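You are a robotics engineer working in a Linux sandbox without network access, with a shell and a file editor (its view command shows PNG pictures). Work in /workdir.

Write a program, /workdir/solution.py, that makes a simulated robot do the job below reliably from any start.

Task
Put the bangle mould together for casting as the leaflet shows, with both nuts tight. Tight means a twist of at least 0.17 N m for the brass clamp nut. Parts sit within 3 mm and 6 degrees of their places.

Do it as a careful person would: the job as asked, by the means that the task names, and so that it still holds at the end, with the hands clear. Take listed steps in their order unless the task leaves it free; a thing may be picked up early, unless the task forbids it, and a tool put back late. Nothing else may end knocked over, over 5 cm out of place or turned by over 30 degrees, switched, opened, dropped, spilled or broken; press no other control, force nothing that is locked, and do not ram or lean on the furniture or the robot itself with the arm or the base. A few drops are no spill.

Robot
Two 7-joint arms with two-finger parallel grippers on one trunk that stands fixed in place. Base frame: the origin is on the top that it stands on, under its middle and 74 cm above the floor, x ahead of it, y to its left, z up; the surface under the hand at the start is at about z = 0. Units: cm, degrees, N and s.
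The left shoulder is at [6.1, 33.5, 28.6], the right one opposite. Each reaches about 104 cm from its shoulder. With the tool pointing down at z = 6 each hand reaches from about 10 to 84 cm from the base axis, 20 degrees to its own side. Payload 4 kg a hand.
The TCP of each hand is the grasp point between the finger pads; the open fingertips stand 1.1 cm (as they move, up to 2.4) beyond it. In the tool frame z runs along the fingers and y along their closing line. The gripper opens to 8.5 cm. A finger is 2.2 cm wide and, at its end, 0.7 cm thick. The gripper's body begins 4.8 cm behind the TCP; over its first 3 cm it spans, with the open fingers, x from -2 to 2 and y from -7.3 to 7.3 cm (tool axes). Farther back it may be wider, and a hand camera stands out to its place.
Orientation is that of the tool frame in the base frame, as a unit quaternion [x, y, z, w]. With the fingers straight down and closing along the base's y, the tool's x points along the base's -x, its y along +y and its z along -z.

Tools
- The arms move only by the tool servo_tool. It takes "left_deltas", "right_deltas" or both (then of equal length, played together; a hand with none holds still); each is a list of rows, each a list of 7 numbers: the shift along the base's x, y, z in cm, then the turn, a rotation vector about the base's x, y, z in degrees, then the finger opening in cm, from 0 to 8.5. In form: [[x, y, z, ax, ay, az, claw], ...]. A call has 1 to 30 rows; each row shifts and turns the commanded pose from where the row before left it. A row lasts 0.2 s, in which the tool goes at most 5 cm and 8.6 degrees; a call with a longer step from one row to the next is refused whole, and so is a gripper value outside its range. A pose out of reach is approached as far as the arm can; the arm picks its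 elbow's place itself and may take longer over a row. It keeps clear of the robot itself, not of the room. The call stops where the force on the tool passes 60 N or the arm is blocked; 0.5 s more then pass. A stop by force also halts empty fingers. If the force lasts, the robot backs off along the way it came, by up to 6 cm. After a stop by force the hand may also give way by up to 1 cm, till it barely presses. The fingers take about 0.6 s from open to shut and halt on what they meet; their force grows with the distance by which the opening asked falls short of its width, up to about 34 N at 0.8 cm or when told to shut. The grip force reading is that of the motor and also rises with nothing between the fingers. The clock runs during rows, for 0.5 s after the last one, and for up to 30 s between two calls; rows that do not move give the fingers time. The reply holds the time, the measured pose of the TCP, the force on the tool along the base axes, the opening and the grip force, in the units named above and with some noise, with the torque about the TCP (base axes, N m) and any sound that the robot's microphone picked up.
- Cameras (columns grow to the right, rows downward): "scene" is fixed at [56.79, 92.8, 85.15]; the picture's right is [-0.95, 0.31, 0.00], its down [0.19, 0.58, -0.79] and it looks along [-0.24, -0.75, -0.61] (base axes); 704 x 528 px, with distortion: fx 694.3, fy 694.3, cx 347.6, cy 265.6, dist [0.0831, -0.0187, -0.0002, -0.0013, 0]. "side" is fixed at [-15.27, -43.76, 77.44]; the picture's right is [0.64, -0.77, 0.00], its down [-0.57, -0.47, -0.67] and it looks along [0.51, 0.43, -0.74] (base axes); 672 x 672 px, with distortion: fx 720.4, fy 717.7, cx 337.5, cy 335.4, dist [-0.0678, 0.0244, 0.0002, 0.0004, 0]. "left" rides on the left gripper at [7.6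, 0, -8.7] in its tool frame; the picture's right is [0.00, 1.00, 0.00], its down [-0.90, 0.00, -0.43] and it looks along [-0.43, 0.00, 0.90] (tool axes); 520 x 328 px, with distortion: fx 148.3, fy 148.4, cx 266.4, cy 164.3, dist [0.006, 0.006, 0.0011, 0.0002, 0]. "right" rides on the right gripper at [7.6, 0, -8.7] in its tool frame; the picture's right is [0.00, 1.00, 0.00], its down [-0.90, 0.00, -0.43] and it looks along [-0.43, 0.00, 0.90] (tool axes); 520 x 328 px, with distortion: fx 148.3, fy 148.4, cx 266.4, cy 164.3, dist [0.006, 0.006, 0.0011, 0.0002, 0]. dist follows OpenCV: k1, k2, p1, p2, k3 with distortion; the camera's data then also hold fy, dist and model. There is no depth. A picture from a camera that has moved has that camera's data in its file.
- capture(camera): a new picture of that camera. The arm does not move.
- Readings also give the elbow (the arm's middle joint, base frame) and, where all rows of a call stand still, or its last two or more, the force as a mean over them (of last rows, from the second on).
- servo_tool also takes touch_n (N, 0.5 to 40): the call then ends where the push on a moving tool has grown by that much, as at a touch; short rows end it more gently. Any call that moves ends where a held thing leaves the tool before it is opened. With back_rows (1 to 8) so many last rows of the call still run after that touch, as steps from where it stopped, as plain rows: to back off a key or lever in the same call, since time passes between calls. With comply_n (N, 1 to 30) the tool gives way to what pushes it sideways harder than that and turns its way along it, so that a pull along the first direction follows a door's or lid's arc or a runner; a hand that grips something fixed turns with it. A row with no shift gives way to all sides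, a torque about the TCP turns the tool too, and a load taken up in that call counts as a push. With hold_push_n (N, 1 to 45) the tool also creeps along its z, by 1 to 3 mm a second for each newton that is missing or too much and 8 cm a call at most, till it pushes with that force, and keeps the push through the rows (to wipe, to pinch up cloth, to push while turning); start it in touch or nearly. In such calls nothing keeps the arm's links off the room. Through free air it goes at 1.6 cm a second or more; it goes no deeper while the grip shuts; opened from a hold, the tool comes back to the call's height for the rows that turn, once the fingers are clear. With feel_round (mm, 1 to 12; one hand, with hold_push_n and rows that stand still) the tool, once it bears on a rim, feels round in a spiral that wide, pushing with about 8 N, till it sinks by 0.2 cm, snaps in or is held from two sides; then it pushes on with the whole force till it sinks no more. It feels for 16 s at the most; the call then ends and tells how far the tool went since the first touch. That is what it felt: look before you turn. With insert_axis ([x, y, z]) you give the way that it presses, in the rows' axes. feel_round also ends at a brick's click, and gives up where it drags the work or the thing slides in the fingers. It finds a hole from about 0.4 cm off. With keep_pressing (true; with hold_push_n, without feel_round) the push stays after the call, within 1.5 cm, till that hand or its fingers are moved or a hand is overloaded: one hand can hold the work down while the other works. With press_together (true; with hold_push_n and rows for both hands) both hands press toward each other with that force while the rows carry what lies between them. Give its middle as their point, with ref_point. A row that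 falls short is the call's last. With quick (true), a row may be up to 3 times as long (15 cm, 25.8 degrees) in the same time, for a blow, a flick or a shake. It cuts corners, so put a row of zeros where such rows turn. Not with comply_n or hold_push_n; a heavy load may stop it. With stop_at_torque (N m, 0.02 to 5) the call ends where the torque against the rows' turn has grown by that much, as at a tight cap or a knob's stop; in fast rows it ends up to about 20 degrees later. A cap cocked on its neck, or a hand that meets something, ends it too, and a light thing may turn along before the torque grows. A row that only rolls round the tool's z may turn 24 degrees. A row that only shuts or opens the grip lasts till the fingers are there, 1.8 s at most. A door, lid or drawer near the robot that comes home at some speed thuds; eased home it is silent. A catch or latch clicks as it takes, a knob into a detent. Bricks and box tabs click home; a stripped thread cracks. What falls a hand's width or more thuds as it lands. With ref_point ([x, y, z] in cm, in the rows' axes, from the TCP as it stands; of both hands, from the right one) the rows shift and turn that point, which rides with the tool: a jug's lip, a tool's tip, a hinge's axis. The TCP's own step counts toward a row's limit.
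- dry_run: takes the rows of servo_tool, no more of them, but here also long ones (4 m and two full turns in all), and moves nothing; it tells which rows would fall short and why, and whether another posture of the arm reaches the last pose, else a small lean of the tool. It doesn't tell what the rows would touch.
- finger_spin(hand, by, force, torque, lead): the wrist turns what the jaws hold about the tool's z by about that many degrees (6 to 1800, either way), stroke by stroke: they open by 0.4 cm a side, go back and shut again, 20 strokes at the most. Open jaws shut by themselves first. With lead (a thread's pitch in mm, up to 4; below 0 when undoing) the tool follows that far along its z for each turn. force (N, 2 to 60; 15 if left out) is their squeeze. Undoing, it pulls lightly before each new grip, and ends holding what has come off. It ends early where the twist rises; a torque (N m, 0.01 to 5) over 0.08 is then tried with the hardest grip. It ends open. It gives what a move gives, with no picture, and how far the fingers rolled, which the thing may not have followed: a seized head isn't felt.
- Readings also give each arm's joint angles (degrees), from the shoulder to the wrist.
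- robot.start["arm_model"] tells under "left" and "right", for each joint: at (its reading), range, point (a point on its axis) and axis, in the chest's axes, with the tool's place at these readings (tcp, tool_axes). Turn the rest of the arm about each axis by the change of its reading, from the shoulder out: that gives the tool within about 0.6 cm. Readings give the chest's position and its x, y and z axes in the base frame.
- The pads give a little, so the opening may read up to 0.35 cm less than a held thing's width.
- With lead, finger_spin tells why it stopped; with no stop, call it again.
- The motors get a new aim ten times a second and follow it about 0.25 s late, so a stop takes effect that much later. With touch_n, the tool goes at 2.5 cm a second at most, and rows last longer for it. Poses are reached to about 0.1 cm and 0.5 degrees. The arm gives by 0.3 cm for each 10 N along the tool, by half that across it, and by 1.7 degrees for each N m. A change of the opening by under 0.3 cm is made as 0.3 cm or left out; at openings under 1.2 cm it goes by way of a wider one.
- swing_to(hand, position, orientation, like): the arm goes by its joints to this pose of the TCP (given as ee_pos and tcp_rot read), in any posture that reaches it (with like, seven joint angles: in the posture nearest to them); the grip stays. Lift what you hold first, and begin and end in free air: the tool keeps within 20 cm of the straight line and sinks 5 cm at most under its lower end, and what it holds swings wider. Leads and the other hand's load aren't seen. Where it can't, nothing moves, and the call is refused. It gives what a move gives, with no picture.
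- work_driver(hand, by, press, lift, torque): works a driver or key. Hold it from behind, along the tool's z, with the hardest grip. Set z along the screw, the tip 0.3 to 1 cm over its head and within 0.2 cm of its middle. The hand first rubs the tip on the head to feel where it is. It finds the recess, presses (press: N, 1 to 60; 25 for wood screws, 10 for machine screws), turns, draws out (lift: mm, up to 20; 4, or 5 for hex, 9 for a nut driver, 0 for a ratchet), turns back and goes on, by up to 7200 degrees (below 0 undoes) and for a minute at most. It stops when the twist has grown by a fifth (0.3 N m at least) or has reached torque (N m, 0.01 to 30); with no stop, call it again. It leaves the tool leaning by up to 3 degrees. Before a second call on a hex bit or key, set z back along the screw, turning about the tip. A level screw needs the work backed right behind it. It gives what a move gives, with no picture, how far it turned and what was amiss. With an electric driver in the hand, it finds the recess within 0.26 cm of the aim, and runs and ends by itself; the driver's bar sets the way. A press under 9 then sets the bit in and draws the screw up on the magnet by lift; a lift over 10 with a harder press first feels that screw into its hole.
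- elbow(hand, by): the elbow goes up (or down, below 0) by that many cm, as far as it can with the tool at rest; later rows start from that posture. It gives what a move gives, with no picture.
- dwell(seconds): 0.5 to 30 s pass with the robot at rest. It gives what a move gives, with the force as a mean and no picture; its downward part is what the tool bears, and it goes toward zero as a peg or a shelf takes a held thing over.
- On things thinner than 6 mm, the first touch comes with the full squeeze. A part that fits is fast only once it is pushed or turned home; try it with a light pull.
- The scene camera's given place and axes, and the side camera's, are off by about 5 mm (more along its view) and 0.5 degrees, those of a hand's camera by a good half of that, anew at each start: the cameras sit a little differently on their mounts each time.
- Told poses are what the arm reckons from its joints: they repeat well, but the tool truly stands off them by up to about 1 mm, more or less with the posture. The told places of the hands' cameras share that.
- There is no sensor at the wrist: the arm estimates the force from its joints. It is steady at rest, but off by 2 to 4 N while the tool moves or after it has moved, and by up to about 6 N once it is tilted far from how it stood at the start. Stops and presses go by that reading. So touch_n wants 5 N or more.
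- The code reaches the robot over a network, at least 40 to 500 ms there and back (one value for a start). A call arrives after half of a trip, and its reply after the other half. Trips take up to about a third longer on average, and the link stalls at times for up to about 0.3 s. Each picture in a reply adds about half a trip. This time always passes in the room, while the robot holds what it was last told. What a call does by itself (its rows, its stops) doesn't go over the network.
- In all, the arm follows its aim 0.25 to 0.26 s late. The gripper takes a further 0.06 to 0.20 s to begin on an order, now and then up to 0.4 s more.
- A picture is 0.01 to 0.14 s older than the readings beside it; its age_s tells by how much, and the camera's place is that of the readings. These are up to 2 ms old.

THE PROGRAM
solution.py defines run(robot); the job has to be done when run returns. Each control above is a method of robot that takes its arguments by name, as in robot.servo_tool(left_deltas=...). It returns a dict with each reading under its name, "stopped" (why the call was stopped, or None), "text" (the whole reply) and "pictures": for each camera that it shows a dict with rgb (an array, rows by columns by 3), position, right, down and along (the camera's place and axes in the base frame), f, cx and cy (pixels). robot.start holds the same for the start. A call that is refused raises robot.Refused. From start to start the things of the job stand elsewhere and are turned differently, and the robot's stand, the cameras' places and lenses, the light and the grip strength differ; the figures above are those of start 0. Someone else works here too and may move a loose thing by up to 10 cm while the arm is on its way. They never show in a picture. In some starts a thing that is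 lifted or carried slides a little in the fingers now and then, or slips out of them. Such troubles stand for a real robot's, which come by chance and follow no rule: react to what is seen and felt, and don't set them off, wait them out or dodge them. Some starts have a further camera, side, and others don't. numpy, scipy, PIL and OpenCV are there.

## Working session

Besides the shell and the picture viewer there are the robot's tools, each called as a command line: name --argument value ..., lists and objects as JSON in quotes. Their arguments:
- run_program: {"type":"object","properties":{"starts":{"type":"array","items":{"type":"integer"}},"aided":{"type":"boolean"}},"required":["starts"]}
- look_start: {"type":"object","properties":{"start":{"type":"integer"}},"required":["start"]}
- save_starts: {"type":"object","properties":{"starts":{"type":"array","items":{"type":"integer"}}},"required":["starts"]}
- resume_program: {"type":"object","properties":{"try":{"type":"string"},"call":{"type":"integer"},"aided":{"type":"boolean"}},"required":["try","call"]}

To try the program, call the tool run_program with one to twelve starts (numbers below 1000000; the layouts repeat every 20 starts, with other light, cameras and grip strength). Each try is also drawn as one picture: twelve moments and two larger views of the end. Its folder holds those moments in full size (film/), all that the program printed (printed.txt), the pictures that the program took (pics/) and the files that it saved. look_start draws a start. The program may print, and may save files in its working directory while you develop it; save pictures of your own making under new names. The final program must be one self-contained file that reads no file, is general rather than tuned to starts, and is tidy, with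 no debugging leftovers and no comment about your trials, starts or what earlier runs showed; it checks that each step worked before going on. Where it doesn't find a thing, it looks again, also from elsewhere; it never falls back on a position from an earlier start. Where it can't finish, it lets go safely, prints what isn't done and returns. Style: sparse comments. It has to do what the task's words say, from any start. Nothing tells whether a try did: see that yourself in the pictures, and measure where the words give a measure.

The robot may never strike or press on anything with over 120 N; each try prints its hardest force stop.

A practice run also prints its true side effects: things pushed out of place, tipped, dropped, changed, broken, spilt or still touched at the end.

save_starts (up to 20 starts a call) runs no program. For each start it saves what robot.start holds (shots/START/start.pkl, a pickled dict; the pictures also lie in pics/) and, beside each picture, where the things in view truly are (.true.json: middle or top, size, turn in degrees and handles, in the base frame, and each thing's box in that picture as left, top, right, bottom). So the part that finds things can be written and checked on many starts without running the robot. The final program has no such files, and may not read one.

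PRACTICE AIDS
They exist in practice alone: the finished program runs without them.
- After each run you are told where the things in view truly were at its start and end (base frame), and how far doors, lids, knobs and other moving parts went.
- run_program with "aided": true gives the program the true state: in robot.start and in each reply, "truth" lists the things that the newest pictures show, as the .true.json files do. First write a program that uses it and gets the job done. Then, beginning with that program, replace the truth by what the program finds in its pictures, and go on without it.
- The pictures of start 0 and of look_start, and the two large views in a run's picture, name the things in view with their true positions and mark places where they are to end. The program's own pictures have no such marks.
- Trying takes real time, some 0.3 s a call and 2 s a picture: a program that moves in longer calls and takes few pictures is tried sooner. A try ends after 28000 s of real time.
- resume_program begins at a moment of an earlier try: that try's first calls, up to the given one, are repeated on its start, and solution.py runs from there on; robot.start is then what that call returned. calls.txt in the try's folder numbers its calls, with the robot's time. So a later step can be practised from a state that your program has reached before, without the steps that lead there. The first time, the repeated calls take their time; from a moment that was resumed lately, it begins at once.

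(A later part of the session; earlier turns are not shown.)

```bash
cd /workdir; wc -l src/*.py w/dbg.py; cat w/build.sh; cat w/nospin.py; cat w/dbg.py; cat w/n.sh; cat w/p.sh; cat src/a_motion.py
```

```text
  192 src/a_motion.py
  240 src/b_vision.py
  150 src/c_parts.py
  132 src/d_plan.py
  162 src/e_find.py
  426 src/f_job.py
   37 w/dbg.py
 1339 total
#!/bin/bash
# build.sh [extra files...]  : development build
cat src/a_motion.py src/b_vision.py src/c_parts.py src/d_plan.py src/e_find.py src/f_job.py "$@" w/dbg.py > solution.py
python -m py_compile solution.py


Job.tighten = lambda self, nut: None


_log = open('debug.txt', 'w', buffering=1)
def note(*a):
    print(*a, file=_log)


class Spy:
    def __init__(self, robot):
        self._r = robot; self.start = robot.start; self.Refused = robot.Refused; self.log = [('start', {}, self.slim(robot.start))]
    def slim(self, o):
        o = dict(o); o['pictures'] = {k: {a: b for a, b in v.items() if a != 'rgb'} for k, v in o.get('pictures', {}).items()}; return o
    def __getattr__(self, name):
        def call(**kw):
            o = getattr(self._r, name)(**kw)
            self.log.append((name, kw, self.slim(o)))
            h = kw.get('hand') or ('left' if 'left_deltas' in kw else 'right')
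            if 't' in o:
                extra = [l for l in o['text'].split('\n') if not l.startswith(('t:', 'left_', 'right_', 'chest', 'left joints', 'right joints'))]
                note(f"  #{len(self.log) - 1} {o['t']} {name} {h[0]}", {k: v for k, v in kw.items() if 'deltas' not in k and k not in ('hand', 'like', 'orientation')} or '', o[h + '_ee_pos'], 'F', o[h + '_contact_force'], 'T', o[h + '_wrist_torque'], 'w', o[h + '_gripper_width'], o[h + '_grip_force'], 'J', [round(j) for j in o[h + '_joint angles']], *extra)
            else:
                note(f"  #{len(self.log) - 1} {name} {kw if name == 'capture' else o['text']}")
            return o
        return call
    def save(self):
        import pickle
        pickle.dump(self.log, open('log.pkl', 'wb'))


_run = run
def run(robot):
    np.set_printoptions(suppress=True, precision=2, linewidth=160)
    spy = Spy(robot)
    try:
        _run(spy)
    finally:
        spy.save()
#!/bin/bash
# notes only
awk '/^  #/{n=$1; if ($2!="capture") t=$2; next}{print n, t, $0}' runs/$1*/debug.txt | sed 's/  */ /g' | grep -a "${2:-.}" | cut -c1-${3:-190}
#!/bin/bash
# usage: p.sh run [from-pattern] [width]
sed -n "/${2:-PICK}/,\$p" runs/$1*/debug.txt | grep -v "capture" | sed -e 's/ T \[[^]]*\]//' -e "s/{'position[^}]*}//" -e 's/servo_tool //' -e 's/ J \[[^]]*\]//' -e 's/(.* hand): the force on the tool changed.*/TOUCH/' | cut -c1-${3:-200}
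import contextlib
import copy
import itertools

import cv2
import numpy as np
from scipy.ndimage import gaussian_filter1d
from scipy.spatial.transform import Rotation as Rot

UP = np.array([0.0, 0.0, 1.0])


class Trouble(Exception):
    """A step did not work out."""


# ---------------------------------------------------------------- geometry

def wrap(angle):
    return (angle + 180.0) % 360.0 - 180.0


def unit(v):
    return v / np.maximum(np.linalg.norm(v, axis=-1, keepdims=True), 1e-9)


def heading(angle):
    return np.array([np.cos(np.radians(angle)), np.sin(np.radians(angle)), 0.0])


def bearing(v):
    return np.degrees(np.arctan2(v[1], v[0]))


def turn(vector):
    return Rot.from_rotvec(np.radians(vector)).as_matrix()


def frame(yaw, lean):
    """Tool axes: fingers down, camera looking along yaw, tips swung that way by lean."""
    cy, sy, cl, sl = (f(np.radians(a)) for a in (yaw, lean) for f in (np.cos, np.sin))
    x = np.stack([-cy * cl, -sy * cl, -sl], -1)
    y = np.stack([-sy, cy, 0 * cy], -1)
    z = np.stack([cy * sl, sy * sl, -cl], -1)
    return np.stack([x, y, z], -1)


def tip_reach(opening):
    """How far the fingertips stand beyond the TCP."""
    return np.sqrt(5.72 ** 2 - (opening / 2 - 0.55) ** 2) - 3.26


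def strain(joints):
    """How awkward rows of joint angles are; inf past the safe limits."""
    used = abs(joints) / [150, 110, 165, 142, 150, 112, 162]
    cost = (used ** 8).sum(1) + abs(joints[:, 2]) / 25 + abs(joints[:, 4]) / 90
    return np.where((used.max(1) > 1) | (joints[:, 3] < 30), np.inf, cost)


def raised(pose, by):
    return np.asarray(pose, float) + [0, 0, by, 0, 0]


# ---------------------------------------------------------------- arms

class Arm:
    """One arm. A pose is (x, y, z, yaw, lean)."""

    def __init__(self, robot, side):
        self.robot, self.side = robot, side
        self.sign = 1 if side == 'left' else -1
        model, chest = robot.start['arm_model'][side], np.array(robot.start['chest position'])
        self.zero = np.array(model['at'])
        self.points, self.axes = np.array(model['point']) + chest, unit(np.array(model['axis']))
        self.tcp = np.array(model['tcp']) + chest
        self.tool = Rot.from_matrix(np.array(model['tool_axes']).T).as_matrix()
        self.shoulder = self.points[0] * [1, 1, 0]
        self.claw, self.load = 8.5, None
        self.mount, self.calibrated = np.zeros(6), False
        self.read(robot.start)
        self.aim = self.pose

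    def read(self, reply):
        def get(name):
            return np.array(reply[f'{self.side}_{name}'], float)
        self.p, self.R = get('ee_pos'), Rot.from_quat(get('tcp_rot')).as_matrix()
        self.joints, self.force, self.torque = get('joint angles'), get('contact_force'), get('wrist_torque')
        self.opening, self.squeeze = float(get('gripper_width')), float(get('grip_force'))
        yaw = wrap(bearing(self.R[:, 1]) - 90)
        lean = np.degrees(np.arctan2(self.R[:, 2] @ heading(yaw), -self.R[2, 2]))
        self.pose = np.r_[self.p, yaw, lean]
        return reply

    def chain(self, joints):
        """TCP, tool axes, joint points and joint axes for rows of joint angles."""
        R, t = np.tile(np.eye(3), (len(joints), 1, 1)), np.zeros((len(joints), 3))
        points, axes = [], []
        for point, axis, change in zip(self.points, self.axes, (joints - self.zero).T):
            points.append(R @ point + t)
            axes.append(R @ axis)
            R = R @ turn(change[:, None] * axis)
            t = points[-1] - R @ point
        return R @ self.tcp + t, R @ self.tool, np.stack(points, 1), np.stack(axes, 1)

    def advance(self, joints, poses, free=1.0):
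        """One least-motion step of the joints toward the poses, as the arm itself takes it."""
        p, R, points, axes = self.chain(joints)
        wanted = frame(poses[:, 3], poses[:, 4])
        error = np.c_[poses[:, :3] - p, 30 * Rot.from_matrix(wanted @ R.transpose(0, 2, 1)).as_rotvec()]
        J = np.concatenate([np.cross(axes, p[:, None] - points), 30 * axes], 2) * np.reshape(free, (-1, 1))
        step = np.degrees(J @ np.linalg.solve(J.transpose(0, 2, 1) @ J + np.eye(6), error[..., None]))[..., 0]
        return joints + step / np.maximum(1, abs(step).max(1, keepdims=True) / 25)

    def reach(self, poses, joints):
        """Joint angles for the poses, near the given ones and with the same swivel of the elbow."""
        poses = np.atleast_2d(poses)
        joints = np.broadcast_to(joints, (len(poses), 7))
        for _ in range(16):
            joints = self.advance(joints, poses, [1, 1, 0, 1, 1, 1, 1])
        p, R = self.chain(joints)[:2]
        miss = abs(p - poses[:, :3]).max(1) + 30 * abs(R - frame(poses[:, 3], poses[:, 4])).max((1, 2))
        return np.where(miss[:, None] < 0.3, wrap(joints), 180.0)

    def postures(self, poses):
        """Six postures for each pose: three swivels of the elbow and the wrist either way round."""
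        poses = np.repeat(poses, 3, 0)
        toward = bearing((poses[:, :3] - 31 * frame(poses[:, 3], poses[:, 4])[:, :, 2] - self.shoulder).T)
        joints = np.tile([[0.0, 20, swivel, 115, 0, 45, 0] for swivel in (0, 25, -25)], (len(poses) // 3, 1))
        joints[:, 0], joints[:, 6] = -self.sign * toward, 180 - self.sign * (poses[:, 3] - toward)
        joints = self.reach(poses, joints)
        return np.stack([joints, wrap(joints * [1, 1, 1, 1, 1, -1, 1] + [0, 0, 0, 0, 180, 0, 180])], 1).reshape(-1, 7)

    def call(self, control, **arguments):
        """Use a control of the robot; gives the reason if it was stopped."""
        try:
            return self.read(getattr(self.robot, control)(**arguments))['stopped']
        except self.robot.Refused as refusal:
            raise Trouble(f'the {self.side} arm refused: {refusal}') from None

    def halt(self, why):
        self.aim = self.pose
        raise Trouble(f'the {self.side} arm: {why}')

    def swing(self, pose, joints):
        orientation = Rot.from_matrix(frame(pose[3], pose[4])).as_quat().tolist()
        stopped = self.call('swing_to', hand=self.side, position=pose[:3].tolist(), orientation=orientation,
                            like=joints.tolist())
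        if stopped or np.linalg.norm(self.p - pose[:3]) > 1:
            self.halt(stopped or 'fell short')
        self.aim = np.array(pose, float)

    def play(self, rows, **options):
        """Run the rows; tells whether they ended at a touch."""
        for first in range(0, len(rows), 30):
            chunk = np.array(rows[first:first + 30], float).tolist()
            stopped = self.call('servo_tool', **{f'{self.side}_deltas': chunk}, **options)
            if stopped and (not options or 'measured' in stopped):
                self.halt(stopped)
            if stopped:
                return True
        return False

    def still(self, count):
        return [[0, 0, 0, 0, 0, 0, self.claw]] * count

    def go(self, pose, step=3.5, **options):
        """Go straight from the commanded pose to this one; tells whether that ended at a touch."""
        span = np.r_[pose[:3] - self.aim[:3], wrap(pose[3:] - self.aim[3:])]
        count = int(max(np.linalg.norm(span[:3]) / step, np.linalg.norm(span[3:]) / 7)) + 1
        frames = frame(*np.linspace(self.aim[3:], self.aim[3:] + span[3:], count + 1).T)
        frames[0] = self.R if self.aim is self.pose else frames[0]
        turns = Rot.from_matrix(frames[1:] @ frames[:-1].transpose(0, 2, 1)).as_rotvec(degrees=True)
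        if self.play([[*span[:3] / count, *by, self.claw] for by in turns] + self.still(1), **options):
            self.aim = self.aim + span * ((self.p - self.aim[:3]) @ span[:3]) / max(span[:3] @ span[:3], 1e-6)
            return True
        if np.linalg.norm(self.p - pose[:3]) > 0.8:
            self.halt('fell short')
        self.aim = np.array(pose, float)
        return False

    def lower(self, pose, step):
        """Go down to the pose, or till something bears the tool; gives the height left to go."""
        if self.go(pose, step, touch_n=7) and self.go(pose, step, touch_n=10):
            return self.p[2] - pose[2]
        return 0.0

    def grip(self, opening):
        self.claw = float(np.clip(opening, 0, 8.5))
        self.play(self.still(3))

    def holds(self, width):
        return self.squeeze > 6 and -0.4 < self.opening - width < 0.6
```

```bash
cd /workdir; cat src/b_vision.py src/c_parts.py
```

```text
# ---------------------------------------------------------------- cameras

CAMERA_AT = np.array([7.62, 0.0, -8.65])
CAMERA_AXES = turn([0, -25.5, 0]) @ turn([0, 0, 90])


def box(xs, ys, zs):
    return np.array([(x, y, z) for x in xs for y in ys for z in zs], float)


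class View:
    """A picture of a hand camera, with the tool's pose when it was taken."""

    def __init__(self, arm, picture):
        self.arm, self.tool_p, self.opening = arm, arm.p, arm.opening
        told = np.array([picture[k] for k in ('right', 'down', 'along')], float).T
        self.tool_R = Rot.from_matrix(told @ CAMERA_AXES.T).as_matrix()
        self.rgb = np.asarray(picture['rgb'], np.float32)
        self.focal = np.array([picture['f'], picture.get('fy', picture['f'])], float)
        self.centre = np.array([picture['cx'], picture['cy']], float)
        self.dist = np.array(picture.get('dist', np.zeros(5)), float)
        self.clear = ~self.hand()
        logs = np.log(cv2.GaussianBlur(self.rgb, (0, 0), 0.7) + 4)
        tint = logs[..., ::2] - logs[..., 1:2]
        palm = self.paint([self.tool_p + box((-2, 2), (-3, 3), (-8, -5.5)) @ self.tool_R.T])
        self.red, self.blue = (tint - np.median(tint[palm], 0)).transpose(2, 0, 1)
        self.light = self.rgb.min(2) / np.percentile(self.rgb.min(2)[self.clear], 80)

    def camera(self, mount=None):
        mount = self.arm.mount if mount is None else mount
        return (self.tool_p + self.tool_R @ (CAMERA_AT + mount[:3]), self.tool_R @ turn(mount[3:]) @ CAMERA_AXES)

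    def project(self, points, mount=None):
        eye, axes = self.camera(mount)
        local = (points - eye) @ axes
        flat = np.clip(local[..., :2] / np.maximum(local[..., 2:], 0.01), -4, 4)
        x, y, (k1, k2, p1, p2, k3) = flat[..., 0], flat[..., 1], self.dist
        r = x * x + y * y
        return self.centre + self.focal * np.stack([x * k + 2 * p1 * x * y + p2 * (r + 2 * x * x),
                                                    y * k + 2 * p2 * x * y + p1 * (r + 2 * y * y)], -1)

    def at_height(self, pixels, z):
        flat = cv2.undistortPoints(((np.reshape(pixels, (-1, 1, 2)) - self.centre) / self.focal),
                                   np.eye(3), self.dist)[:, 0]
        eye, axes = self.camera()
        rays = np.c_[flat, np.ones(len(flat))] @ axes.T
        return eye + rays * ((z - eye[2]) / np.minimum(rays[:, 2], -0.01))[:, None]

    def paint(self, hulls, grow=0):
        mask = np.zeros(self.rgb.shape[:2], np.uint8)
        for hull in hulls:
            pixels = np.round(self.project(hull) * 8).astype(np.int32)
            cv2.fillConvexPoly(mask, cv2.convexHull(pixels), 1, shift=3)
        return cv2.dilate(mask, cv2.getStructuringElement(cv2.MORPH_ELLIPSE, (2 * grow + 1,) * 2)) > 0

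    def without(self, parts):
        """This view, less what the parts cover."""
        view = copy.copy(self)
        view.clear = self.clear & ~self.paint([hull for part in parts for hull in part.hulls()], 2)
        return view

    def stencil(self, kind):
        """This view with white where the picture has that kind of part's colour, and black elsewhere."""
        view = copy.copy(self)
        view.mask = cv2.morphologyEx(kind.colour(self).astype(np.uint8), cv2.MORPH_OPEN, np.ones((3, 3))) > 0
        view.rgb = view.mask[..., None] * np.float32([255, 200, 0])
        return view

    def hand(self):
        """Where the gripper covers the picture."""
        half, tip = self.opening / 2, tip_reach(self.opening)
        hulls = [box((-2, 2), (-4, 4), (-8, -4.9))]
        for s in (-1, 1):
            hulls += [np.r_[box((-1.1, 1.1), (s * half, s * (half + 0.7)), (tip,)),
                            box((-1.1, 1.1), (s * half, s * (half + 1.45)), (tip - 0.8, tip - 3.8))],
                      np.r_[box((-1.4, 1.4), (s * half, s * (half + 2.4)), (tip - 3.9,)),
                            box((-2, 2), (s * 0.5, s * 7.3), (-7.5,))]]
        hulls = [self.tool_p + hull @ self.tool_R.T for hull in hulls]
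        return self.paint(hulls, 2 if self.arm.calibrated else 14)

    def sample(self, image, pixels):
        pixels = np.asarray(pixels, np.float32)
        grid = pixels.reshape(-1, 1, 2) if pixels.ndim == 2 else pixels
        values = cv2.remap(image.astype(np.float32), grid, None, cv2.INTER_LINEAR)
        return values.reshape(pixels.shape[:-1] + image.shape[2:])

    def edges(self, points, tangents, reach, channels):
        """The picture's edges next to the projected points: places, normals and which were found."""
        pixels = self.project(points)
        along = unit(self.project(points + 0.01 * tangents) - pixels)
        normals = along[:, ::-1] * [1, -1]
        offsets = np.arange(-reach - 2, reach + 2.01, 0.25)
        lines = pixels[:, None] + normals[:, None] * offsets[:, None]
        profile = np.mean([self.sample(self.rgb, lines + k * along[:, None]) for k in (-0.7, 0, 0.7)], 0)
        slope = 4 * np.linalg.norm(gaussian_filter1d(profile @ channels.T, 2.5, axis=1, order=1), axis=2)
        open_ = self.sample(self.clear, lines) > 0.99
        peak = (slope >= np.roll(slope, 1, 1)) & (slope > np.roll(slope, -1, 1)) & (abs(offsets) <= reach) & open_
        row, best = np.arange(len(pixels)), (peak * slope * np.exp(-(offsets / reach) ** 2)).argmax(1)
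        before, top, after = slope[row, best - 1], slope[row, best], slope[row, best + 1]
        shift = offsets[best] + 0.125 * (before - after) / np.minimum(before - 2 * top + after, -1e-6)
        seen = self.sample(self.clear, pixels) > 0.99
        return pixels + normals * shift[:, None], normals, seen & peak[row, best] & (top > 4), seen


# ---------------------------------------------------------------- shapes

def line(a, b, trim=0.25):
    a, b = np.array(a, float), np.array(b, float)
    length = np.linalg.norm(b - a)
    steps = np.linspace(trim, length - trim, max(2, int(length / 0.35)))
    return a + unit(b - a) * steps[:, None], np.tile(unit(b - a), (len(steps), 1))


def arc(centre, radius, count, start=0, end=360):
    angles = np.radians(start + (end - start) * (np.arange(count) + 0.5) / count)
    c, s = np.cos(angles), np.sin(angles)
    return centre + radius * np.c_[c, s, 0 * c], np.c_[-s, c, 0 * c]


def joined(curves):
    return tuple(np.concatenate(part) for part in zip(*curves))


def rectangle(a, b, z):
    corners = [(a, -b, z), (a, b, z), (-a, b, z), (-a, -b, z)]
    return [line(corners[i - 1], corners[i], 0.4) for i in range(4)]


class Flat:
    """A part that is known by the edges of its top face."""

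    def __init__(self, curves, channels=np.eye(3)):
        self.points, self.tangents = joined(curves)
        self.channels = np.array(channels, float)

    def outline(self, eye):
        return self.points, self.tangents


class Turned:
    """A part that is round about its z, from (radius, z) pairs; rings are edges on top faces."""

    def __init__(self, profile, rings=(), channels=np.eye(3)):
        self.channels = np.array(channels, float)
        self.radii, self.levels = np.array(profile, float).T
        self.rings, self.height = rings, self.levels[-1]

    def covers(self, eye, points, before=False):
        """Whether the sight lines through the points meet the part."""
        rays = unit(points - eye)
        span = np.hypot(self.height, 2 * self.radii.max())
        depth = np.linspace(-span, -0.15 if before else span, 160)
        path = points[:, None] + rays[:, None] * depth[:, None]
        radius = np.interp(path[..., 2], self.levels, self.radii, left=-1, right=-1)
        return (np.hypot(path[..., 0], path[..., 1]) < radius).any(1)

    def outline(self, eye):
        curves = [arc([0, 0, z], r, int(14 + 14 * r)) for r, z in zip(self.radii, self.levels)]
        for r0, z0, r1, z1 in zip(self.radii, self.levels, self.radii[1:], self.levels[1:]):
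            if z1 - z0 > 0.3:
                cosine = (r0 + (r1 - r0) * (eye[2] - z0) / (z1 - z0)) / max(np.hypot(*eye[:2]), 1e-6)
                for side in (-1, 1) if abs(cosine) < 0.98 else ():
                    out = heading(bearing(eye) + side * np.degrees(np.arccos(cosine)))
                    a, b = r0 * out + z0 * UP, r1 * out + z1 * UP
                    steps = np.linspace(0.15, 0.85, int((z1 - z0) / 0.2) + 1)[:, None]
                    curves.append((a + (b - a) * steps, np.tile(unit(b - a), (len(steps), 1))))
        points, tangents = joined(curves)
        across = 0.05 * unit(np.cross(tangents, points - eye))
        keep = ~(self.covers(eye, points + across) & self.covers(eye, points - across))
        curves = [(points[keep], tangents[keep])]
        for r, z in self.rings:
            if unit(eye - z * UP)[2] > 0.45:
                points, tangents = arc([0, 0, z], r, int(14 + 14 * r))
                keep = ~self.covers(eye, points + 0.02 * UP, before=True)
                curves.append((points[keep], tangents[keep]))
        return joined(curves)


class Body:
    """A shape at a pose, with the freedom (cm, degrees, along the given axes) that a fit leaves it."""

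    def __init__(self, shape, p, R, freedom=(2, 2, 0, 0, 0, 20), axes=None):
        self.shape, self.p, self.R = shape, np.array(p, float), np.array(R, float)
        self.freedom, self.axes = np.array(freedom, float), np.eye(3) if axes is None else axes
        self.pivot, self.match, self.seen = np.zeros(3), 0.0, 0.0

    @property
    def yaw(self):
        return bearing(self.R[:, 0])

    def at(self, point):
        return self.p + np.asarray(point, float) @ self.R.T

    def moved(self, change):
        R = turn(self.axes @ change[3:]) @ self.R
        return self.at(self.pivot) + self.axes @ change[:3] - R @ self.pivot, R


def fit(bodies, views, reaches=(6, 4, 3, 2, 2), calibrate=False):
    """Shift the bodies (and the camera's mount) till their edges lie on those of the pictures."""
    arm = views[0].arm
    spread = np.concatenate([b.freedom for b in bodies] + [np.array([1, 1, 1, 0.5, 0.5, 0.5]) * calibrate])
    free, state, mount = np.flatnonzero(spread), np.zeros(len(spread)), arm.mount

    def misses(state, k, view, points, targets, normals):
        p, R = bodies[k].moved(state[6 * k:6 * k + 6])
        seen_from = view.arm.mount if view.arm is not arm else mount + state[-6:]
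        return ((view.project(p + points @ R.T, seen_from) - targets) * normals).sum(1)

    for reach in reaches:
        pairs, totals = [], np.zeros((len(bodies), 2))
        for k, body in enumerate(bodies):
            p, R = body.moved(state[6 * k:6 * k + 6])
            for view in views:
                points, tangents = body.shape.outline((view.camera()[0] - p) @ R)
                targets, normals, found, seen = view.edges(p + points @ R.T, tangents @ R.T, reach, body.shape.channels)
                totals[k] += seen.sum(), len(seen)
                if found.any():
                    pairs.append((k, view, points[found], targets[found], normals[found]))
        slopes = []
        for pair in pairs:
            base, slope = misses(state, *pair), np.zeros((len(pair[2]), len(state)))
            for i in free[(free // 6 == pair[0]) | (free >= len(state) - 6)]:
                slope[:, i] = (misses(state + 1e-3 * np.eye(len(state))[i], *pair) - base) / 1e-3
            slopes.append(slope[:, free])
        for _ in range(4 if pairs else 0):
            miss, slope = np.concatenate([misses(state, *pair) for pair in pairs]), np.concatenate(slopes)
            weight = 2 / (1 + (miss / max(0.35, reach / 5)) ** 2)
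            state[free] -= np.linalg.solve(slope.T @ (slope * weight[:, None]) + np.diag(spread[free] ** -2.0),
                                           slope.T @ (weight * miss) + state[free] / spread[free] ** 2)
        arm.mount = mount + state[-6:]
    hits = np.zeros(len(bodies))
    for pair in pairs:
        hits[pair[0]] += np.exp(-0.5 * (misses(state, *pair) / 0.6) ** 2).sum()
    for k, body in enumerate(bodies):
        body.p, body.R = body.moved(state[6 * k:6 * k + 6])
        body.match, body.seen = hits[k] / max(totals[k, 0], 8), totals[k, 0] / totals[k, 1]


# ---------------------------------------------------------------- the parts, each with its origin at its foot

STUD, STUD_TOP, BASE_TOP, PLATE_TOP = 4.9, 5.0, 1.2, 4.0
VENT_PORT, CONE_PORT = np.array([0, -3.43, 0.8]), np.array([0, 3.45, 0.8])


def drum(radius, low, high, x=0.0):
    levels = np.linspace(low, high, int((high - low) / 0.8) + 2)
    return np.concatenate([arc([x, 0, z], radius, int(6 + 6 * radius))[0] for z in levels])


def slab(corners, low, high):
    edge = joined([line([*a, 0], [*b, 0], 0) for a, b in zip(corners, corners[1:] + corners[:1])])[0][::2]
    edge = np.r_[edge, np.c_[corners, np.zeros(len(corners))]]
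    return np.r_[edge + low * UP, edge + high * UP]


def block(x0, x1, y0, y1, low, high):
    return slab([(x0, y0), (x1, y0), (x1, y1), (x0, y1)], low, high)


class Kind:
    """A kind of part: its colour, its edges, its bulk as convex pieces, and where and how deep the fingers take it."""

    def __init__(self, name, colour, shape, bulk, hold=(0, 0, 0), width=0.0, depth=0.0):
        self.name, self.colour, self.shape, self.bulk = name, colour, shape, bulk
        self.points = np.concatenate(bulk)
        self.middle, self.big = self.points.mean(0), np.ptp(self.points[:, 1]) > 5
        self.hold, self.width, self.depth = np.array(hold, float), width, depth
        self.round, self.opening = isinstance(shape, Turned), width + 2.0


SHELL_SIDE = [(0, 3.77), (0, 4.7), (4.4, 4.7), (5.8, 3.3), (5.8, 0)]

BASE = Kind('base', lambda v: (v.blue > -0.06) & (abs(v.red) < 0.15),
            Flat(rectangle(7, 5.2, 1.05), channels=[[1, 0, -1]]),
            [block(-7, 7, -5.2, 5.2, 0, BASE_TOP)] + [drum(0.25, BASE_TOP, STUD_TOP, s * STUD) for s in (-1, 1)])
CORE = Kind('core', lambda v: (v.light > 1) & (v.blue > -0.12) & (abs(v.red) < 0.1),
            Turned([(3.12, 0), (3.12, 2), (0.76, 2.001), (0.76, 5.15), (0.65, 5.3)], [(3.12, 2)]),
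            [np.r_[drum(3.15, 0, 2), drum(2, 2, 2)], drum(0.78, 2, 5.3)], (0, 0, 5.3), 1.55, 2.4)
SHELL = Kind('half shell', lambda v: (v.red > 0.1) & (v.blue > -0.03),
             Flat([line((a[0], s * a[1], 2), (b[0], s * b[1], 2)) for s in (-1, 1)
                   for a, b in zip(SHELL_SIDE, SHELL_SIDE[1:])]
                  + [arc([0, 0, 2], 3.77, 30, -86, 86), arc([STUD, 0, 2], 0.3, 10)]),
             [slab([(x, s * y) for x, y in piece], 0, 2) for s in (-1, 1)
              for piece in ([(0, 3.77), (0, 4.7), (4.4, 4.7), (2.3, 3)], [(2.3, 3), (4.4, 4.7), (5.8, 3.3), (5.8, 0), (3.77, 0)])],
             (4.7, 0, 2), 2.2, 1.15)
PLATE = Kind('plate', lambda v: (v.red < -0.15) & (v.blue > 0.17),
             Flat(rectangle(5.8, 4.7, 0.8) + [arc([x, y, 0.8], r, 10) for x, y, r in (
                 (0, 0, 0.8), (STUD, 0, 0.3), (-STUD, 0, 0.3), (0, CONE_PORT[1], 0.36), (0, VENT_PORT[1], 0.22))]),
             [block(-5.8, 5.8, -4.7, 4.7, 0, 0.8)] + [block(x - 0.3, x + 0.3, -2.3, 2.3, 0.8, 2.2) for x in (-2.2, 2.2)],
             (0, 0, 2.2), 5.0, 1.1)
NUT = Kind('nut', lambda v: (v.blue < -0.6) & (v.red > -0.1) & (v.red < 0.15 - 0.27 * v.blue),
           Turned([(0.77, 0), (0.77, 1.38), (1.18, 1.4), (1.18, 2.5), (1.08, 2.6)], [(0.3, 2.6)]),
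           [drum(0.77, 0, 1.4), drum(1.18, 1.4, 2.6)], (0, 0, 2.6), 2.36, 1.0)
VENT = Kind('vent tube', lambda v: (v.red < -0.25) & (v.blue < -0.05),
            Turned([(0.2, 0), (0.24, 0.05), (0.24, 0.72), (0.6, 0.721), (0.6, 4)]),
            [drum(0.24, 0, 0.72), drum(0.6, 0.72, 4)], (0, 0, 4), 1.2, 1.7)
CONE = Kind('pouring cone', lambda v: (v.blue < -0.2) & (v.red > 0.42) & (v.red > 0.2 - 0.27 * v.blue),
            Turned([(0.36, 0), (0.41, 0.07), (0.41, 0.74), (0.76, 0.741), (0.76, 2), (1.51, 3.25), (1.51, 4.2)],
                   [(1.3, 4.2)]),
            [drum(0.41, 0, 0.74), drum(0.76, 0.74, 2), np.r_[drum(0.76, 2, 2), drum(1.51, 3.25, 4.2)]],
            (0, 0, 4.2), 3.02, 1.4)


class Part(Body):
    def __init__(self, kind, p, R):
        super().__init__(kind.shape, p, R)
        self.kind, self.fitted = kind, kind is BASE

    @property
    def level(self):
        return self.R[2, 2] > 0.9999

    @property
    def upright(self):
        return self.R[2, 2] > 0.9

    @property
    def middle(self):
        return self.at(self.kind.middle)

    @property
    def heights(self):
        return self.at(self.kind.points)[:, 2]

    def hulls(self):
        return [self.at(piece) for piece in self.kind.bulk]

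    def grips(self, yaws, lean):
        """Tool poses that take the part between the ends of the pads."""
        kind = self.kind
        point, depth = self.at(kind.hold), kind.depth
        if kind.round and not self.upright:
            point = self.at(kind.hold - min(kind.depth / 1.7, 1.0) * UP)
            depth = min(1.1, point[2] - self.heights.min() - 0.15)
        R, side = frame(yaws, 0 * yaws + lean), 1.0 if lean > 0 else -1.0
        inward = side * frame(yaws, 0 * yaws)[:, :, 0] * max(0.0, 1.1 - 1.5 * np.sin(np.radians(abs(lean))))
        corner = point - depth * UP + inward
        return np.c_[corner - R @ [1.1 * side, 0, tip_reach(kind.width)], yaws, 0 * yaws + lean]


class Load:
    """A part as the jaws hold and square it: its pose in the tool's axes."""

    def __init__(self, part, tool_p, tool_R):
        self.part, self.kind, self.seen, self.sure = part, part.kind, None, part.level
        self.inverted, self.origin, self.floor = part.R[2, 2] < -0.6, part.middle, part.heights.min()
        self.pinch = self.kind.hold - self.kind.depth / 2 * UP
        R = tool_R.T @ part.R
        axis, across = unit(R[:, 2] * [1, 0, 1]), np.array([0, 1.0 if R[1, 0] > 0 else -1.0, 0])
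        self.R = np.c_[across, np.cross(axis, across), axis]
        self.p = (part.at(self.pinch) - tool_p) @ tool_R * [1, 0, 1] - self.R @ self.pinch

    @property
    def points(self):
        return self.p + self.kind.points @ self.R.T

    @property
    def lean(self):
        """The tool's lean at which the part stands upright."""
        return np.degrees(np.arctan2(-self.R[0, 2], -self.R[2, 2]))

    def yaw_for(self, part_yaw):
        return part_yaw - 90 * self.R[1, 0]

    def over(self, place, yaws):
        """Tool poses that stand the part at the place."""
        yaws = np.atleast_1d(yaws)
        leans = np.full(len(yaws), self.lean)
        return np.c_[place - frame(yaws, leans) @ self.p, yaws, leans]

    def laid(self, yaws):
        """Tool poses that lay the part on its side where it was taken from."""
        leans = np.full(len(yaws), self.lean - 90 * np.sign(self.lean))
        points = self.points @ frame(yaws, leans).transpose(0, 2, 1)
        return np.c_[self.origin[:2] - points.mean(1)[:, :2], self.floor - points[..., 2].min(1), yaws, leans]


def hand_boxes(opening):
    """Lower and upper corners of boxes round one half of the hand, in its own axes; the pads come first."""
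    half, tip = opening / 2, tip_reach(opening)
    return np.array([[(-1.1, half, tip - 0.8), (1.1, half + 1, tip)],
                     [(-1.1, half, tip - 3.8), (1.1, half + 1.45, tip - 0.8)],
                     [(-1.9, half, -4.8), (1.9, half + 2.6, tip - 3.8)],
                     [(-2, -1, -8.5), (2, 7.3, -3.5)],
                     [(6.8, -1, -12), (10.2, 2, -8.5)],
                     [(-5.8, -1, -19), (8.2, 5, -8.5)]])
```

```bash
cd /workdir; cat src/d_plan.py src/e_find.py
```

```text
# ---------------------------------------------------------------- getting about

EVERY_WAY = np.arange(0, 360, 15.0)


class Bench:
    """The two arms and the parts between them."""

    def __init__(self, robot):
        self.robot = robot
        self.arms = [Arm(robot, 'left'), Arm(robot, 'right')]
        self.parts, self.blocked, self.front, self.sides = [], [], 38.0, 46.0

    def other(self, arm):
        return self.arms[1 - self.arms.index(arm)]

    def rest(self, arm):
        pose = np.array([[28, 34 * arm.sign, 25, 180, 0]], float)
        return pose[0], arm.postures(pose)[0]

    def links(self, arm, joints):
        p, R, points, _ = arm.chain(joints)
        shoulder, elbow, wrist = points[:, 1:2], points[:, 3:4], points[:, 5:6]
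        steps = np.linspace(0, 1, 5)[:, None]
        return np.concatenate([(shoulder + elbow) / 2, elbow + (wrist - elbow) * steps,
                               wrist + (p[:, None] - wrist) * steps[1:3] * 0.8], 1)

    def clearance(self, arm, joints, opening, skip=None, load=None):
        """The least gap that rows of joint angles leave to the parts and the room."""
        p, R = arm.chain(joints)[:2]
        boxes = hand_boxes(opening)
        corners = np.concatenate([box(b[:, 0], (b[1, 1], -b[1, 1]), b[:, 2]) for b in boxes])
        if load is not None:
            boxes = np.r_[boxes, [[load.min(0), [load[:, 0].max(), abs(load[:, 1]).max(), load[:, 2].max()]]]]
        hand = p[:, None] + corners @ R.transpose(0, 2, 1)
        body = np.concatenate([hand, self.links(arm, joints)], 1)
        thick = np.r_[np.zeros(len(corners)), np.full(body.shape[1] - len(corners), 5.0)]
        x, y, z = body.transpose(2, 0, 1)
        idle = self.other(arm)
        pose, parked = self.rest(idle)
        beside = np.r_[self.links(idle, parked[None])[0], [pose[:3] + 4 * UP, pose[:3] + 10 * UP]]
        gaps = [0.9 * (self.front + np.minimum(z, 35) / 2 - x) - thick, self.sides - abs(y) - thick,
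                np.hypot(x, y) - 10 - thick, (z - thick - 2)[:, 16:],
                np.hypot(hand[..., 0] - 6, abs(hand[..., 1]) - 33) - 6.5,
                np.linalg.norm(body[:, :, None] - beside, axis=3).min(2) - 10 - thick]
        near = [part.at(part.kind.points) for part in self.parts if part is not skip]
        if near:
            local = (np.concatenate(near) - p[:, None]) @ R
            local[..., 1] = abs(local[..., 1])
            for low, high in boxes:
                gaps.append(np.linalg.norm(local - np.clip(local, low, high), axis=2))
        return np.min([gap.min(1) for gap in gaps], 0)

    def choose(self, arm, poses, opening, skip=None, extra=0.0):
        """The cost, pose and joint angles of the best of the poses."""
        joints = arm.postures(poses)
        cost = strain(joints) + np.repeat(np.broadcast_to(extra, len(poses)), 6)
        able = np.flatnonzero(np.isfinite(cost))
        if len(able):
            gap = self.clearance(arm, joints[able], opening, skip)
            cost[able] += np.where(gap < 0.1, np.inf, 3 * np.maximum(0, 1.5 - gap))
        best = cost.argmin()
        return cost[best], poses[best // 6], joints[best]

    def lowest(self, arm, p, R):
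        """The least height of the fingertips and the load at rows of tool poses."""
        points = np.r_[box((-1.1, 1.1), (0,), (2.5,)), arm.load.points if arm.load else np.zeros((0, 3))]
        return (p[:, 2] + points @ R[:, 2].T).min()

    def travel(self, arm, pose, joints):
        """Go up, swing over as low as is safe, and come down at the pose."""
        if not np.array_equal(pose, self.rest(arm)[0]):
            self.park(self.other(arm))
        held, load = (arm.load.part, arm.load.points) if arm.load else (None, None)
        ways = []
        for height in np.arange(9, 40, 1.0):
            ends = np.array([raised(end, max(0, height - end[2])) for end in (arm.aim, pose)])
            angles = arm.reach(ends, np.array([arm.joints, joints]))
            if abs(angles).max() < 175:
                path = np.linspace(*angles, 25)
                p, R = arm.chain(path)[:2]
                gap = min(self.clearance(arm, path, arm.opening, held, load).min(), self.lowest(arm, p, R) - 5)
                ways.append((gap, ends, angles[1]))
                if gap > 1.5:
                    break
        gap, ends, joints = max(ways, key=lambda way: way[0], default=(-9, None, None))
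        if gap < -3:
            raise Trouble(f'the {arm.side} arm has no clear way')
        if ends[0, 2] > arm.p[2] + 0.2:
            arm.go(ends[0])
        arm.swing(ends[1], joints)
        if ends[1, 2] > pose[2] + 0.2:
            arm.go(pose)

    def park(self, arm):
        pose, joints = self.rest(arm)
        if np.linalg.norm(arm.p - pose[:3]) > 2 or abs(arm.joints - joints).max() > 30:
            self.travel(arm, pose, joints)

    def plan(self, part, seats):
        """The hand, grip, joint angles and seat that serve best for carrying the part to one of the seats."""
        kind, best = part.kind, (np.inf,)
        lying = kind.round and abs(part.R[2, 2]) < 0.9
        if kind.round and not lying:
            groups = [EVERY_WAY]
        else:
            groups = (bearing(part.R[:, 2]) if lying else part.yaw + 90) + np.array([[0.0], [180.0]])
        ideal = 0 if part.upright or not kind.round else -40
        for lean in sorted(np.arange(-55, 56, 5.0), key=lambda lean: abs(lean + 0.1 - ideal)):
            slant = abs(lean - ideal) / 15 if ideal else abs(lean) / 8 + 2 * bool(lean)
            if slant > best[0] or (not ideal and abs(lean) > 40):
                break
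            for arm, yaws in itertools.product(self.arms, groups):
                grips = part.grips(yaws, lean)
                tried = sum(6.0 * (np.linalg.norm(grips[:, :2] - pose[:2], axis=1) < 4)
                            * (abs(wrap(2 * (yaws - pose[3]))) < 50) for pose in self.blocked)
                cost, grip, joints = self.choose(arm, grips, kind.opening, part, tried)
                cost += slant + max(0.0, -arm.sign * part.p[1]) / 4
                for seat in seats if cost < best[0] else ():
                    total = cost + self.landing(arm, Load(part, grip[:3], frame(*grip[3:])), seat)[0]
                    if total < best[0]:
                        best = (total, arm, grip, joints, seat)
        if len(best) == 1:
            raise Trouble(f'no hand can take the {kind.name} where it is')
        return best[1:]

    def landing(self, arm, load, seat):
        yaws = EVERY_WAY if load.kind.round else load.yaw_for(seat.yaw)
        poses = load.laid(yaws) if load.inverted else load.over(seat.p + seat.short * UP, yaws)
        return self.choose(arm, poses, load.kind.width + 0.6, load.part)


# ---------------------------------------------------------------- finding parts

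SURE, LIKELY = 0.65, 0.4


def distinct(guesses, count, apart):
    """The best of the (score, place, ...) guesses that are not near a better one."""
    kept = []
    for guess in sorted(guesses, key=lambda guess: -guess[0]):
        if len(kept) < count and all(np.linalg.norm((guess[1] - other[1])[:2]) > apart for other in kept):
            kept.append(guess)
    return kept


def around(point, radius):
    return point[:2] + np.array([[-radius], [radius]])


def edge_field(views, grid, channels):
    """The directions of the edges that the pictures show at the grid's points, as doubled angles."""
    field, count = 0, 0
    for view in views:
        pixels = view.project(grid)
        seen = cv2.erode(view.sample(view.clear, pixels), np.ones((7, 7))) > 0.99
        dy, dx = np.gradient(cv2.GaussianBlur(view.sample(view.rgb, pixels), (0, 0), 1.1) @ channels.T, axis=(0, 1))
        edge = ((dx + 1j * dy) ** 2).sum(-1)
        field, count = field + seen * edge / (abs(edge) + 12), count + seen
    field = field / np.maximum(count, 1)
    return np.stack([field.real, field.imag], -1).astype(np.float32)


def level_guesses(kind, views, area, heights, count):
    """Level poses at which the part's top face has edges all round."""
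    points, tangents = kind.shape.outline(1000 * UP + 0.1)
    guesses, cell = [], 0.25 if kind.big else 0.12
    rim = int(np.hypot(*(points - kind.middle)[:, :2].T).max() / cell) + 4
    xs, ys = (np.arange(low - rim * cell, high + rim * cell, cell) for low, high in area.T)
    for z in heights:
        grid = np.stack(np.meshgrid(xs, ys, z + np.percentile(points[:, 2], 75)), -1)[:, :, 0]
        field = edge_field(views, grid, kind.shape.channels)
        for yaw in [0] if kind.round else range(0, 360 if kind is SHELL else 180, 4):
            R = turn([0, 0, yaw])
            column, row, _ = np.round((points - kind.middle) @ R.T / cell).astype(int).T + rim
            doubled = 2 * np.radians(bearing((tangents @ R.T).T))
            kernel = np.zeros((2 * rim + 1, 2 * rim + 1, 2), np.float32)
            np.add.at(kernel, (row, column), -np.c_[np.cos(doubled), np.sin(doubled)] / len(points))
            score = cv2.matchTemplate(field, kernel, cv2.TM_CCORR)
            for i, j in np.argwhere((score > 0.15) & (score == cv2.dilate(score, np.ones((15, 15))))):
                guesses.append((score[i, j], np.array([xs[j + rim], ys[i + rim], z + kind.middle[2]]), R))
    return [Part(kind, middle - R @ kind.middle, R) for _, middle, R in distinct(guesses, count, 6 * cell)]


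def overlap(part, stencils):
    """How well the part's outline covers its colour, in the pictures that glare has spoilt least."""
    shares = []
    for view in stencils:
        shape = view.paint(part.hulls())
        if (shape & view.clear).sum() > 0.5 * shape.sum() > 0:
            near = (cv2.dilate(shape.astype(np.uint8), np.ones((13, 13))) > 0) & view.clear
            shares.append((shape & view.mask & near).sum() / ((shape | view.mask) & near).sum())
    return np.mean(np.sort(shares)[len(shares) // 3:]) if shares else 0.0


def colour_spots(kind, stencils, area, count):
    """Places at which the pictures agree on the part's colour."""
    masks, spots = [(view.mask & view.clear).astype(np.uint8) for view in stencils], []
    for view, mask in zip(stencils, masks):
        _, _, stats, centres = cv2.connectedComponentsWithStats(mask)
        for centre in centres[1:][np.argsort(-stats[1:, 4])[:10]]:
            spots.append(view.at_height(np.tile(centre, (28, 1)), np.linspace(0.6, 7.4, 28)))
    spots = np.reshape(spots, (-1, 3))
    spots = spots[((spots[:, :2] > area[0]) & (spots[:, :2] < area[1])).all(1)]
    for _ in range(count if len(spots) else 0):
        votes, seen = 0, 1.0
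        for view, mask in zip(stencils, masks):
            pixels = view.project(spots)
            votes += np.sqrt(view.sample(cv2.GaussianBlur(np.float32(mask), (0, 0), 3 * kind.width ** 0.5), pixels))
            seen += view.sample(view.clear, pixels)
        spot = spots[(votes / seen).argmax()]
        if (votes / seen).max() < 0.15:
            return
        yield spot
        for view, mask in zip(stencils, masks):
            mask[view.paint([spot + kind.points - kind.middle], 4)] = 0


def turned_guesses(kind, stencils, spot):
    """The attitudes in which the part covers its colour best at the spot; a round one either end first."""
    tilts = [(0, 0), (180, 0)] + [(tilt, way) for tilt in ((35, 85) if kind.round else (20, 45))
                                  for way in range(0, 360, 24 if kind.round else 60)]
    turns = [turn(tilt * heading(way)) @ turn([0, 0, yaw]) for tilt, way in tilts
             for yaw in ([0] if kind.round else range(0, 360, 24))]
    parts = sorted((Part(kind, spot - R @ kind.middle, R) for R in turns), key=lambda part: -overlap(part, stencils))
    guesses, rests, half = [], np.array([0, 76 if kind is CONE else 90, 180]), kind.hold / 2
    for part in parts[:5]:
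        part.pivot, part.freedom = kind.middle, np.array([1, 1, 1, 20, 20, 20])
        fit([part], stencils, (10, 8, 6, 4, 3))
        if not kind.round:
            guesses.append(part)
        for axis in (part.R[:, 2], -part.R[:, 2]) if kind.round else ():
            tilt = rests[abs(rests - np.degrees(np.arccos(axis[2]))).argmin()]
            R = turn(tilt * heading(bearing(axis) + 90))
            if all(other.R[:, 2] @ R[:, 2] < 0.98 for other in guesses):
                guesses.append(Part(kind, part.at(half) - R @ half, R))
    return guesses


def polish(guess, views, stencils):
    """The guess fitted to the pictures, and rated. It stays level unless a tilt fits clearly better."""
    kind, fits = guess.kind, [guess]
    for tilt in [0] if kind is BASE else [0, 15]:
        part = Part(kind, fits[-1].p, fits[-1].R)
        part.pivot, part.freedom = kind.middle, np.array([1, 1, 0.7 * (kind is not BASE), tilt, tilt, 10])
        fit([part], views, (6, 4, 3, 2, 2) if kind.big else (4, 3, 2, 2))
        sunk = max(0.0, -0.3 - part.heights.min())
        part.cover = overlap(part, stencils)
        part.rating = part.match + (0.2 if kind.big else 0.5) * (part.cover - 0.8) - 0.06 * bool(tilt) - sunk / 2
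        part.rating *= part.seen > 0.15
        fits.append(part)
    return max(fits[1:], key=lambda part: part.rating)


def face_ports(plate, views):
    """Turn the plate's frame round if the larger, darker port lies on the wrong side."""
    def shade(port):
        hole = np.concatenate([arc(port, radius, 12)[0] for radius in (0.15, 0.27, 0.36)])
        pixels = [view.project(plate.at(np.r_[hole, arc(port, 0.75, 12)[0]])) for view in views]
        blues = np.array([view.sample(view.rgb[..., 2], at) for view, at in zip(views, pixels)])
        seen = np.array([view.sample(view.clear, at).min() > 0.99 for view, at in zip(views, pixels)])
        return blues[:, :len(hole)].mean(1) / np.maximum(np.median(blues[:, len(hole):], 1), 1), seen

    (large, seen), (small, also_seen) = shade(CONE_PORT), shade(VENT_PORT)
    note('   ports', large, small, seen & also_seen)
    if (large - small)[seen & also_seen].sum() > 0:
        plate.R = plate.R @ turn([0, 0, 180])


def locate(kind, views, area, heights, count=1, hints=()):
    """Up to so many parts of a kind within the area (two corners), the surest first."""
    stencils = [view.stencil(kind) for view in views]
    found = [polish(hint, views, stencils) for hint in hints]

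    def best(least):
        rated = [(part.rating, part.middle, part) for part in found if part.rating > least]
        return [part for _, _, part in distinct(rated, count, 2.0)]

    if kind.big:
        found += [polish(guess, views, stencils) for guess in level_guesses(kind, views, area, heights, count + 2)]
    for spot in colour_spots(kind, stencils, area, count + 1) if kind is not BASE else ():
        if len(best(SURE)) == count:
            break
        levels = np.arange(0, max(1.0, spot[2] - kind.middle[2] + 1), 0.5)
        here = [polish(guess, views, stencils) for guess in level_guesses(kind, views, around(spot, 2), levels, 2)]
        if not any(part.rating > SURE for part in here):
            here += [polish(guess, views, stencils) for guess in turned_guesses(kind, stencils, spot)]
        found += here
    note('   locate', kind.name, *[f'{g.at(kind.middle)} t{np.degrees(np.arccos(min(1, g.R[2, 2]))):.0f} y{g.yaw if g.upright else bearing(g.R[:, 2]):.1f} r{g.rating:.2f} m{g.match:.2f} c{g.cover:.2f};' for g in sorted(found, key=lambda g: -g.rating)[:count + 1]])
    for part in best(LIKELY) if kind is PLATE else ():
        face_ports(part, views)
    return best(LIKELY)
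```

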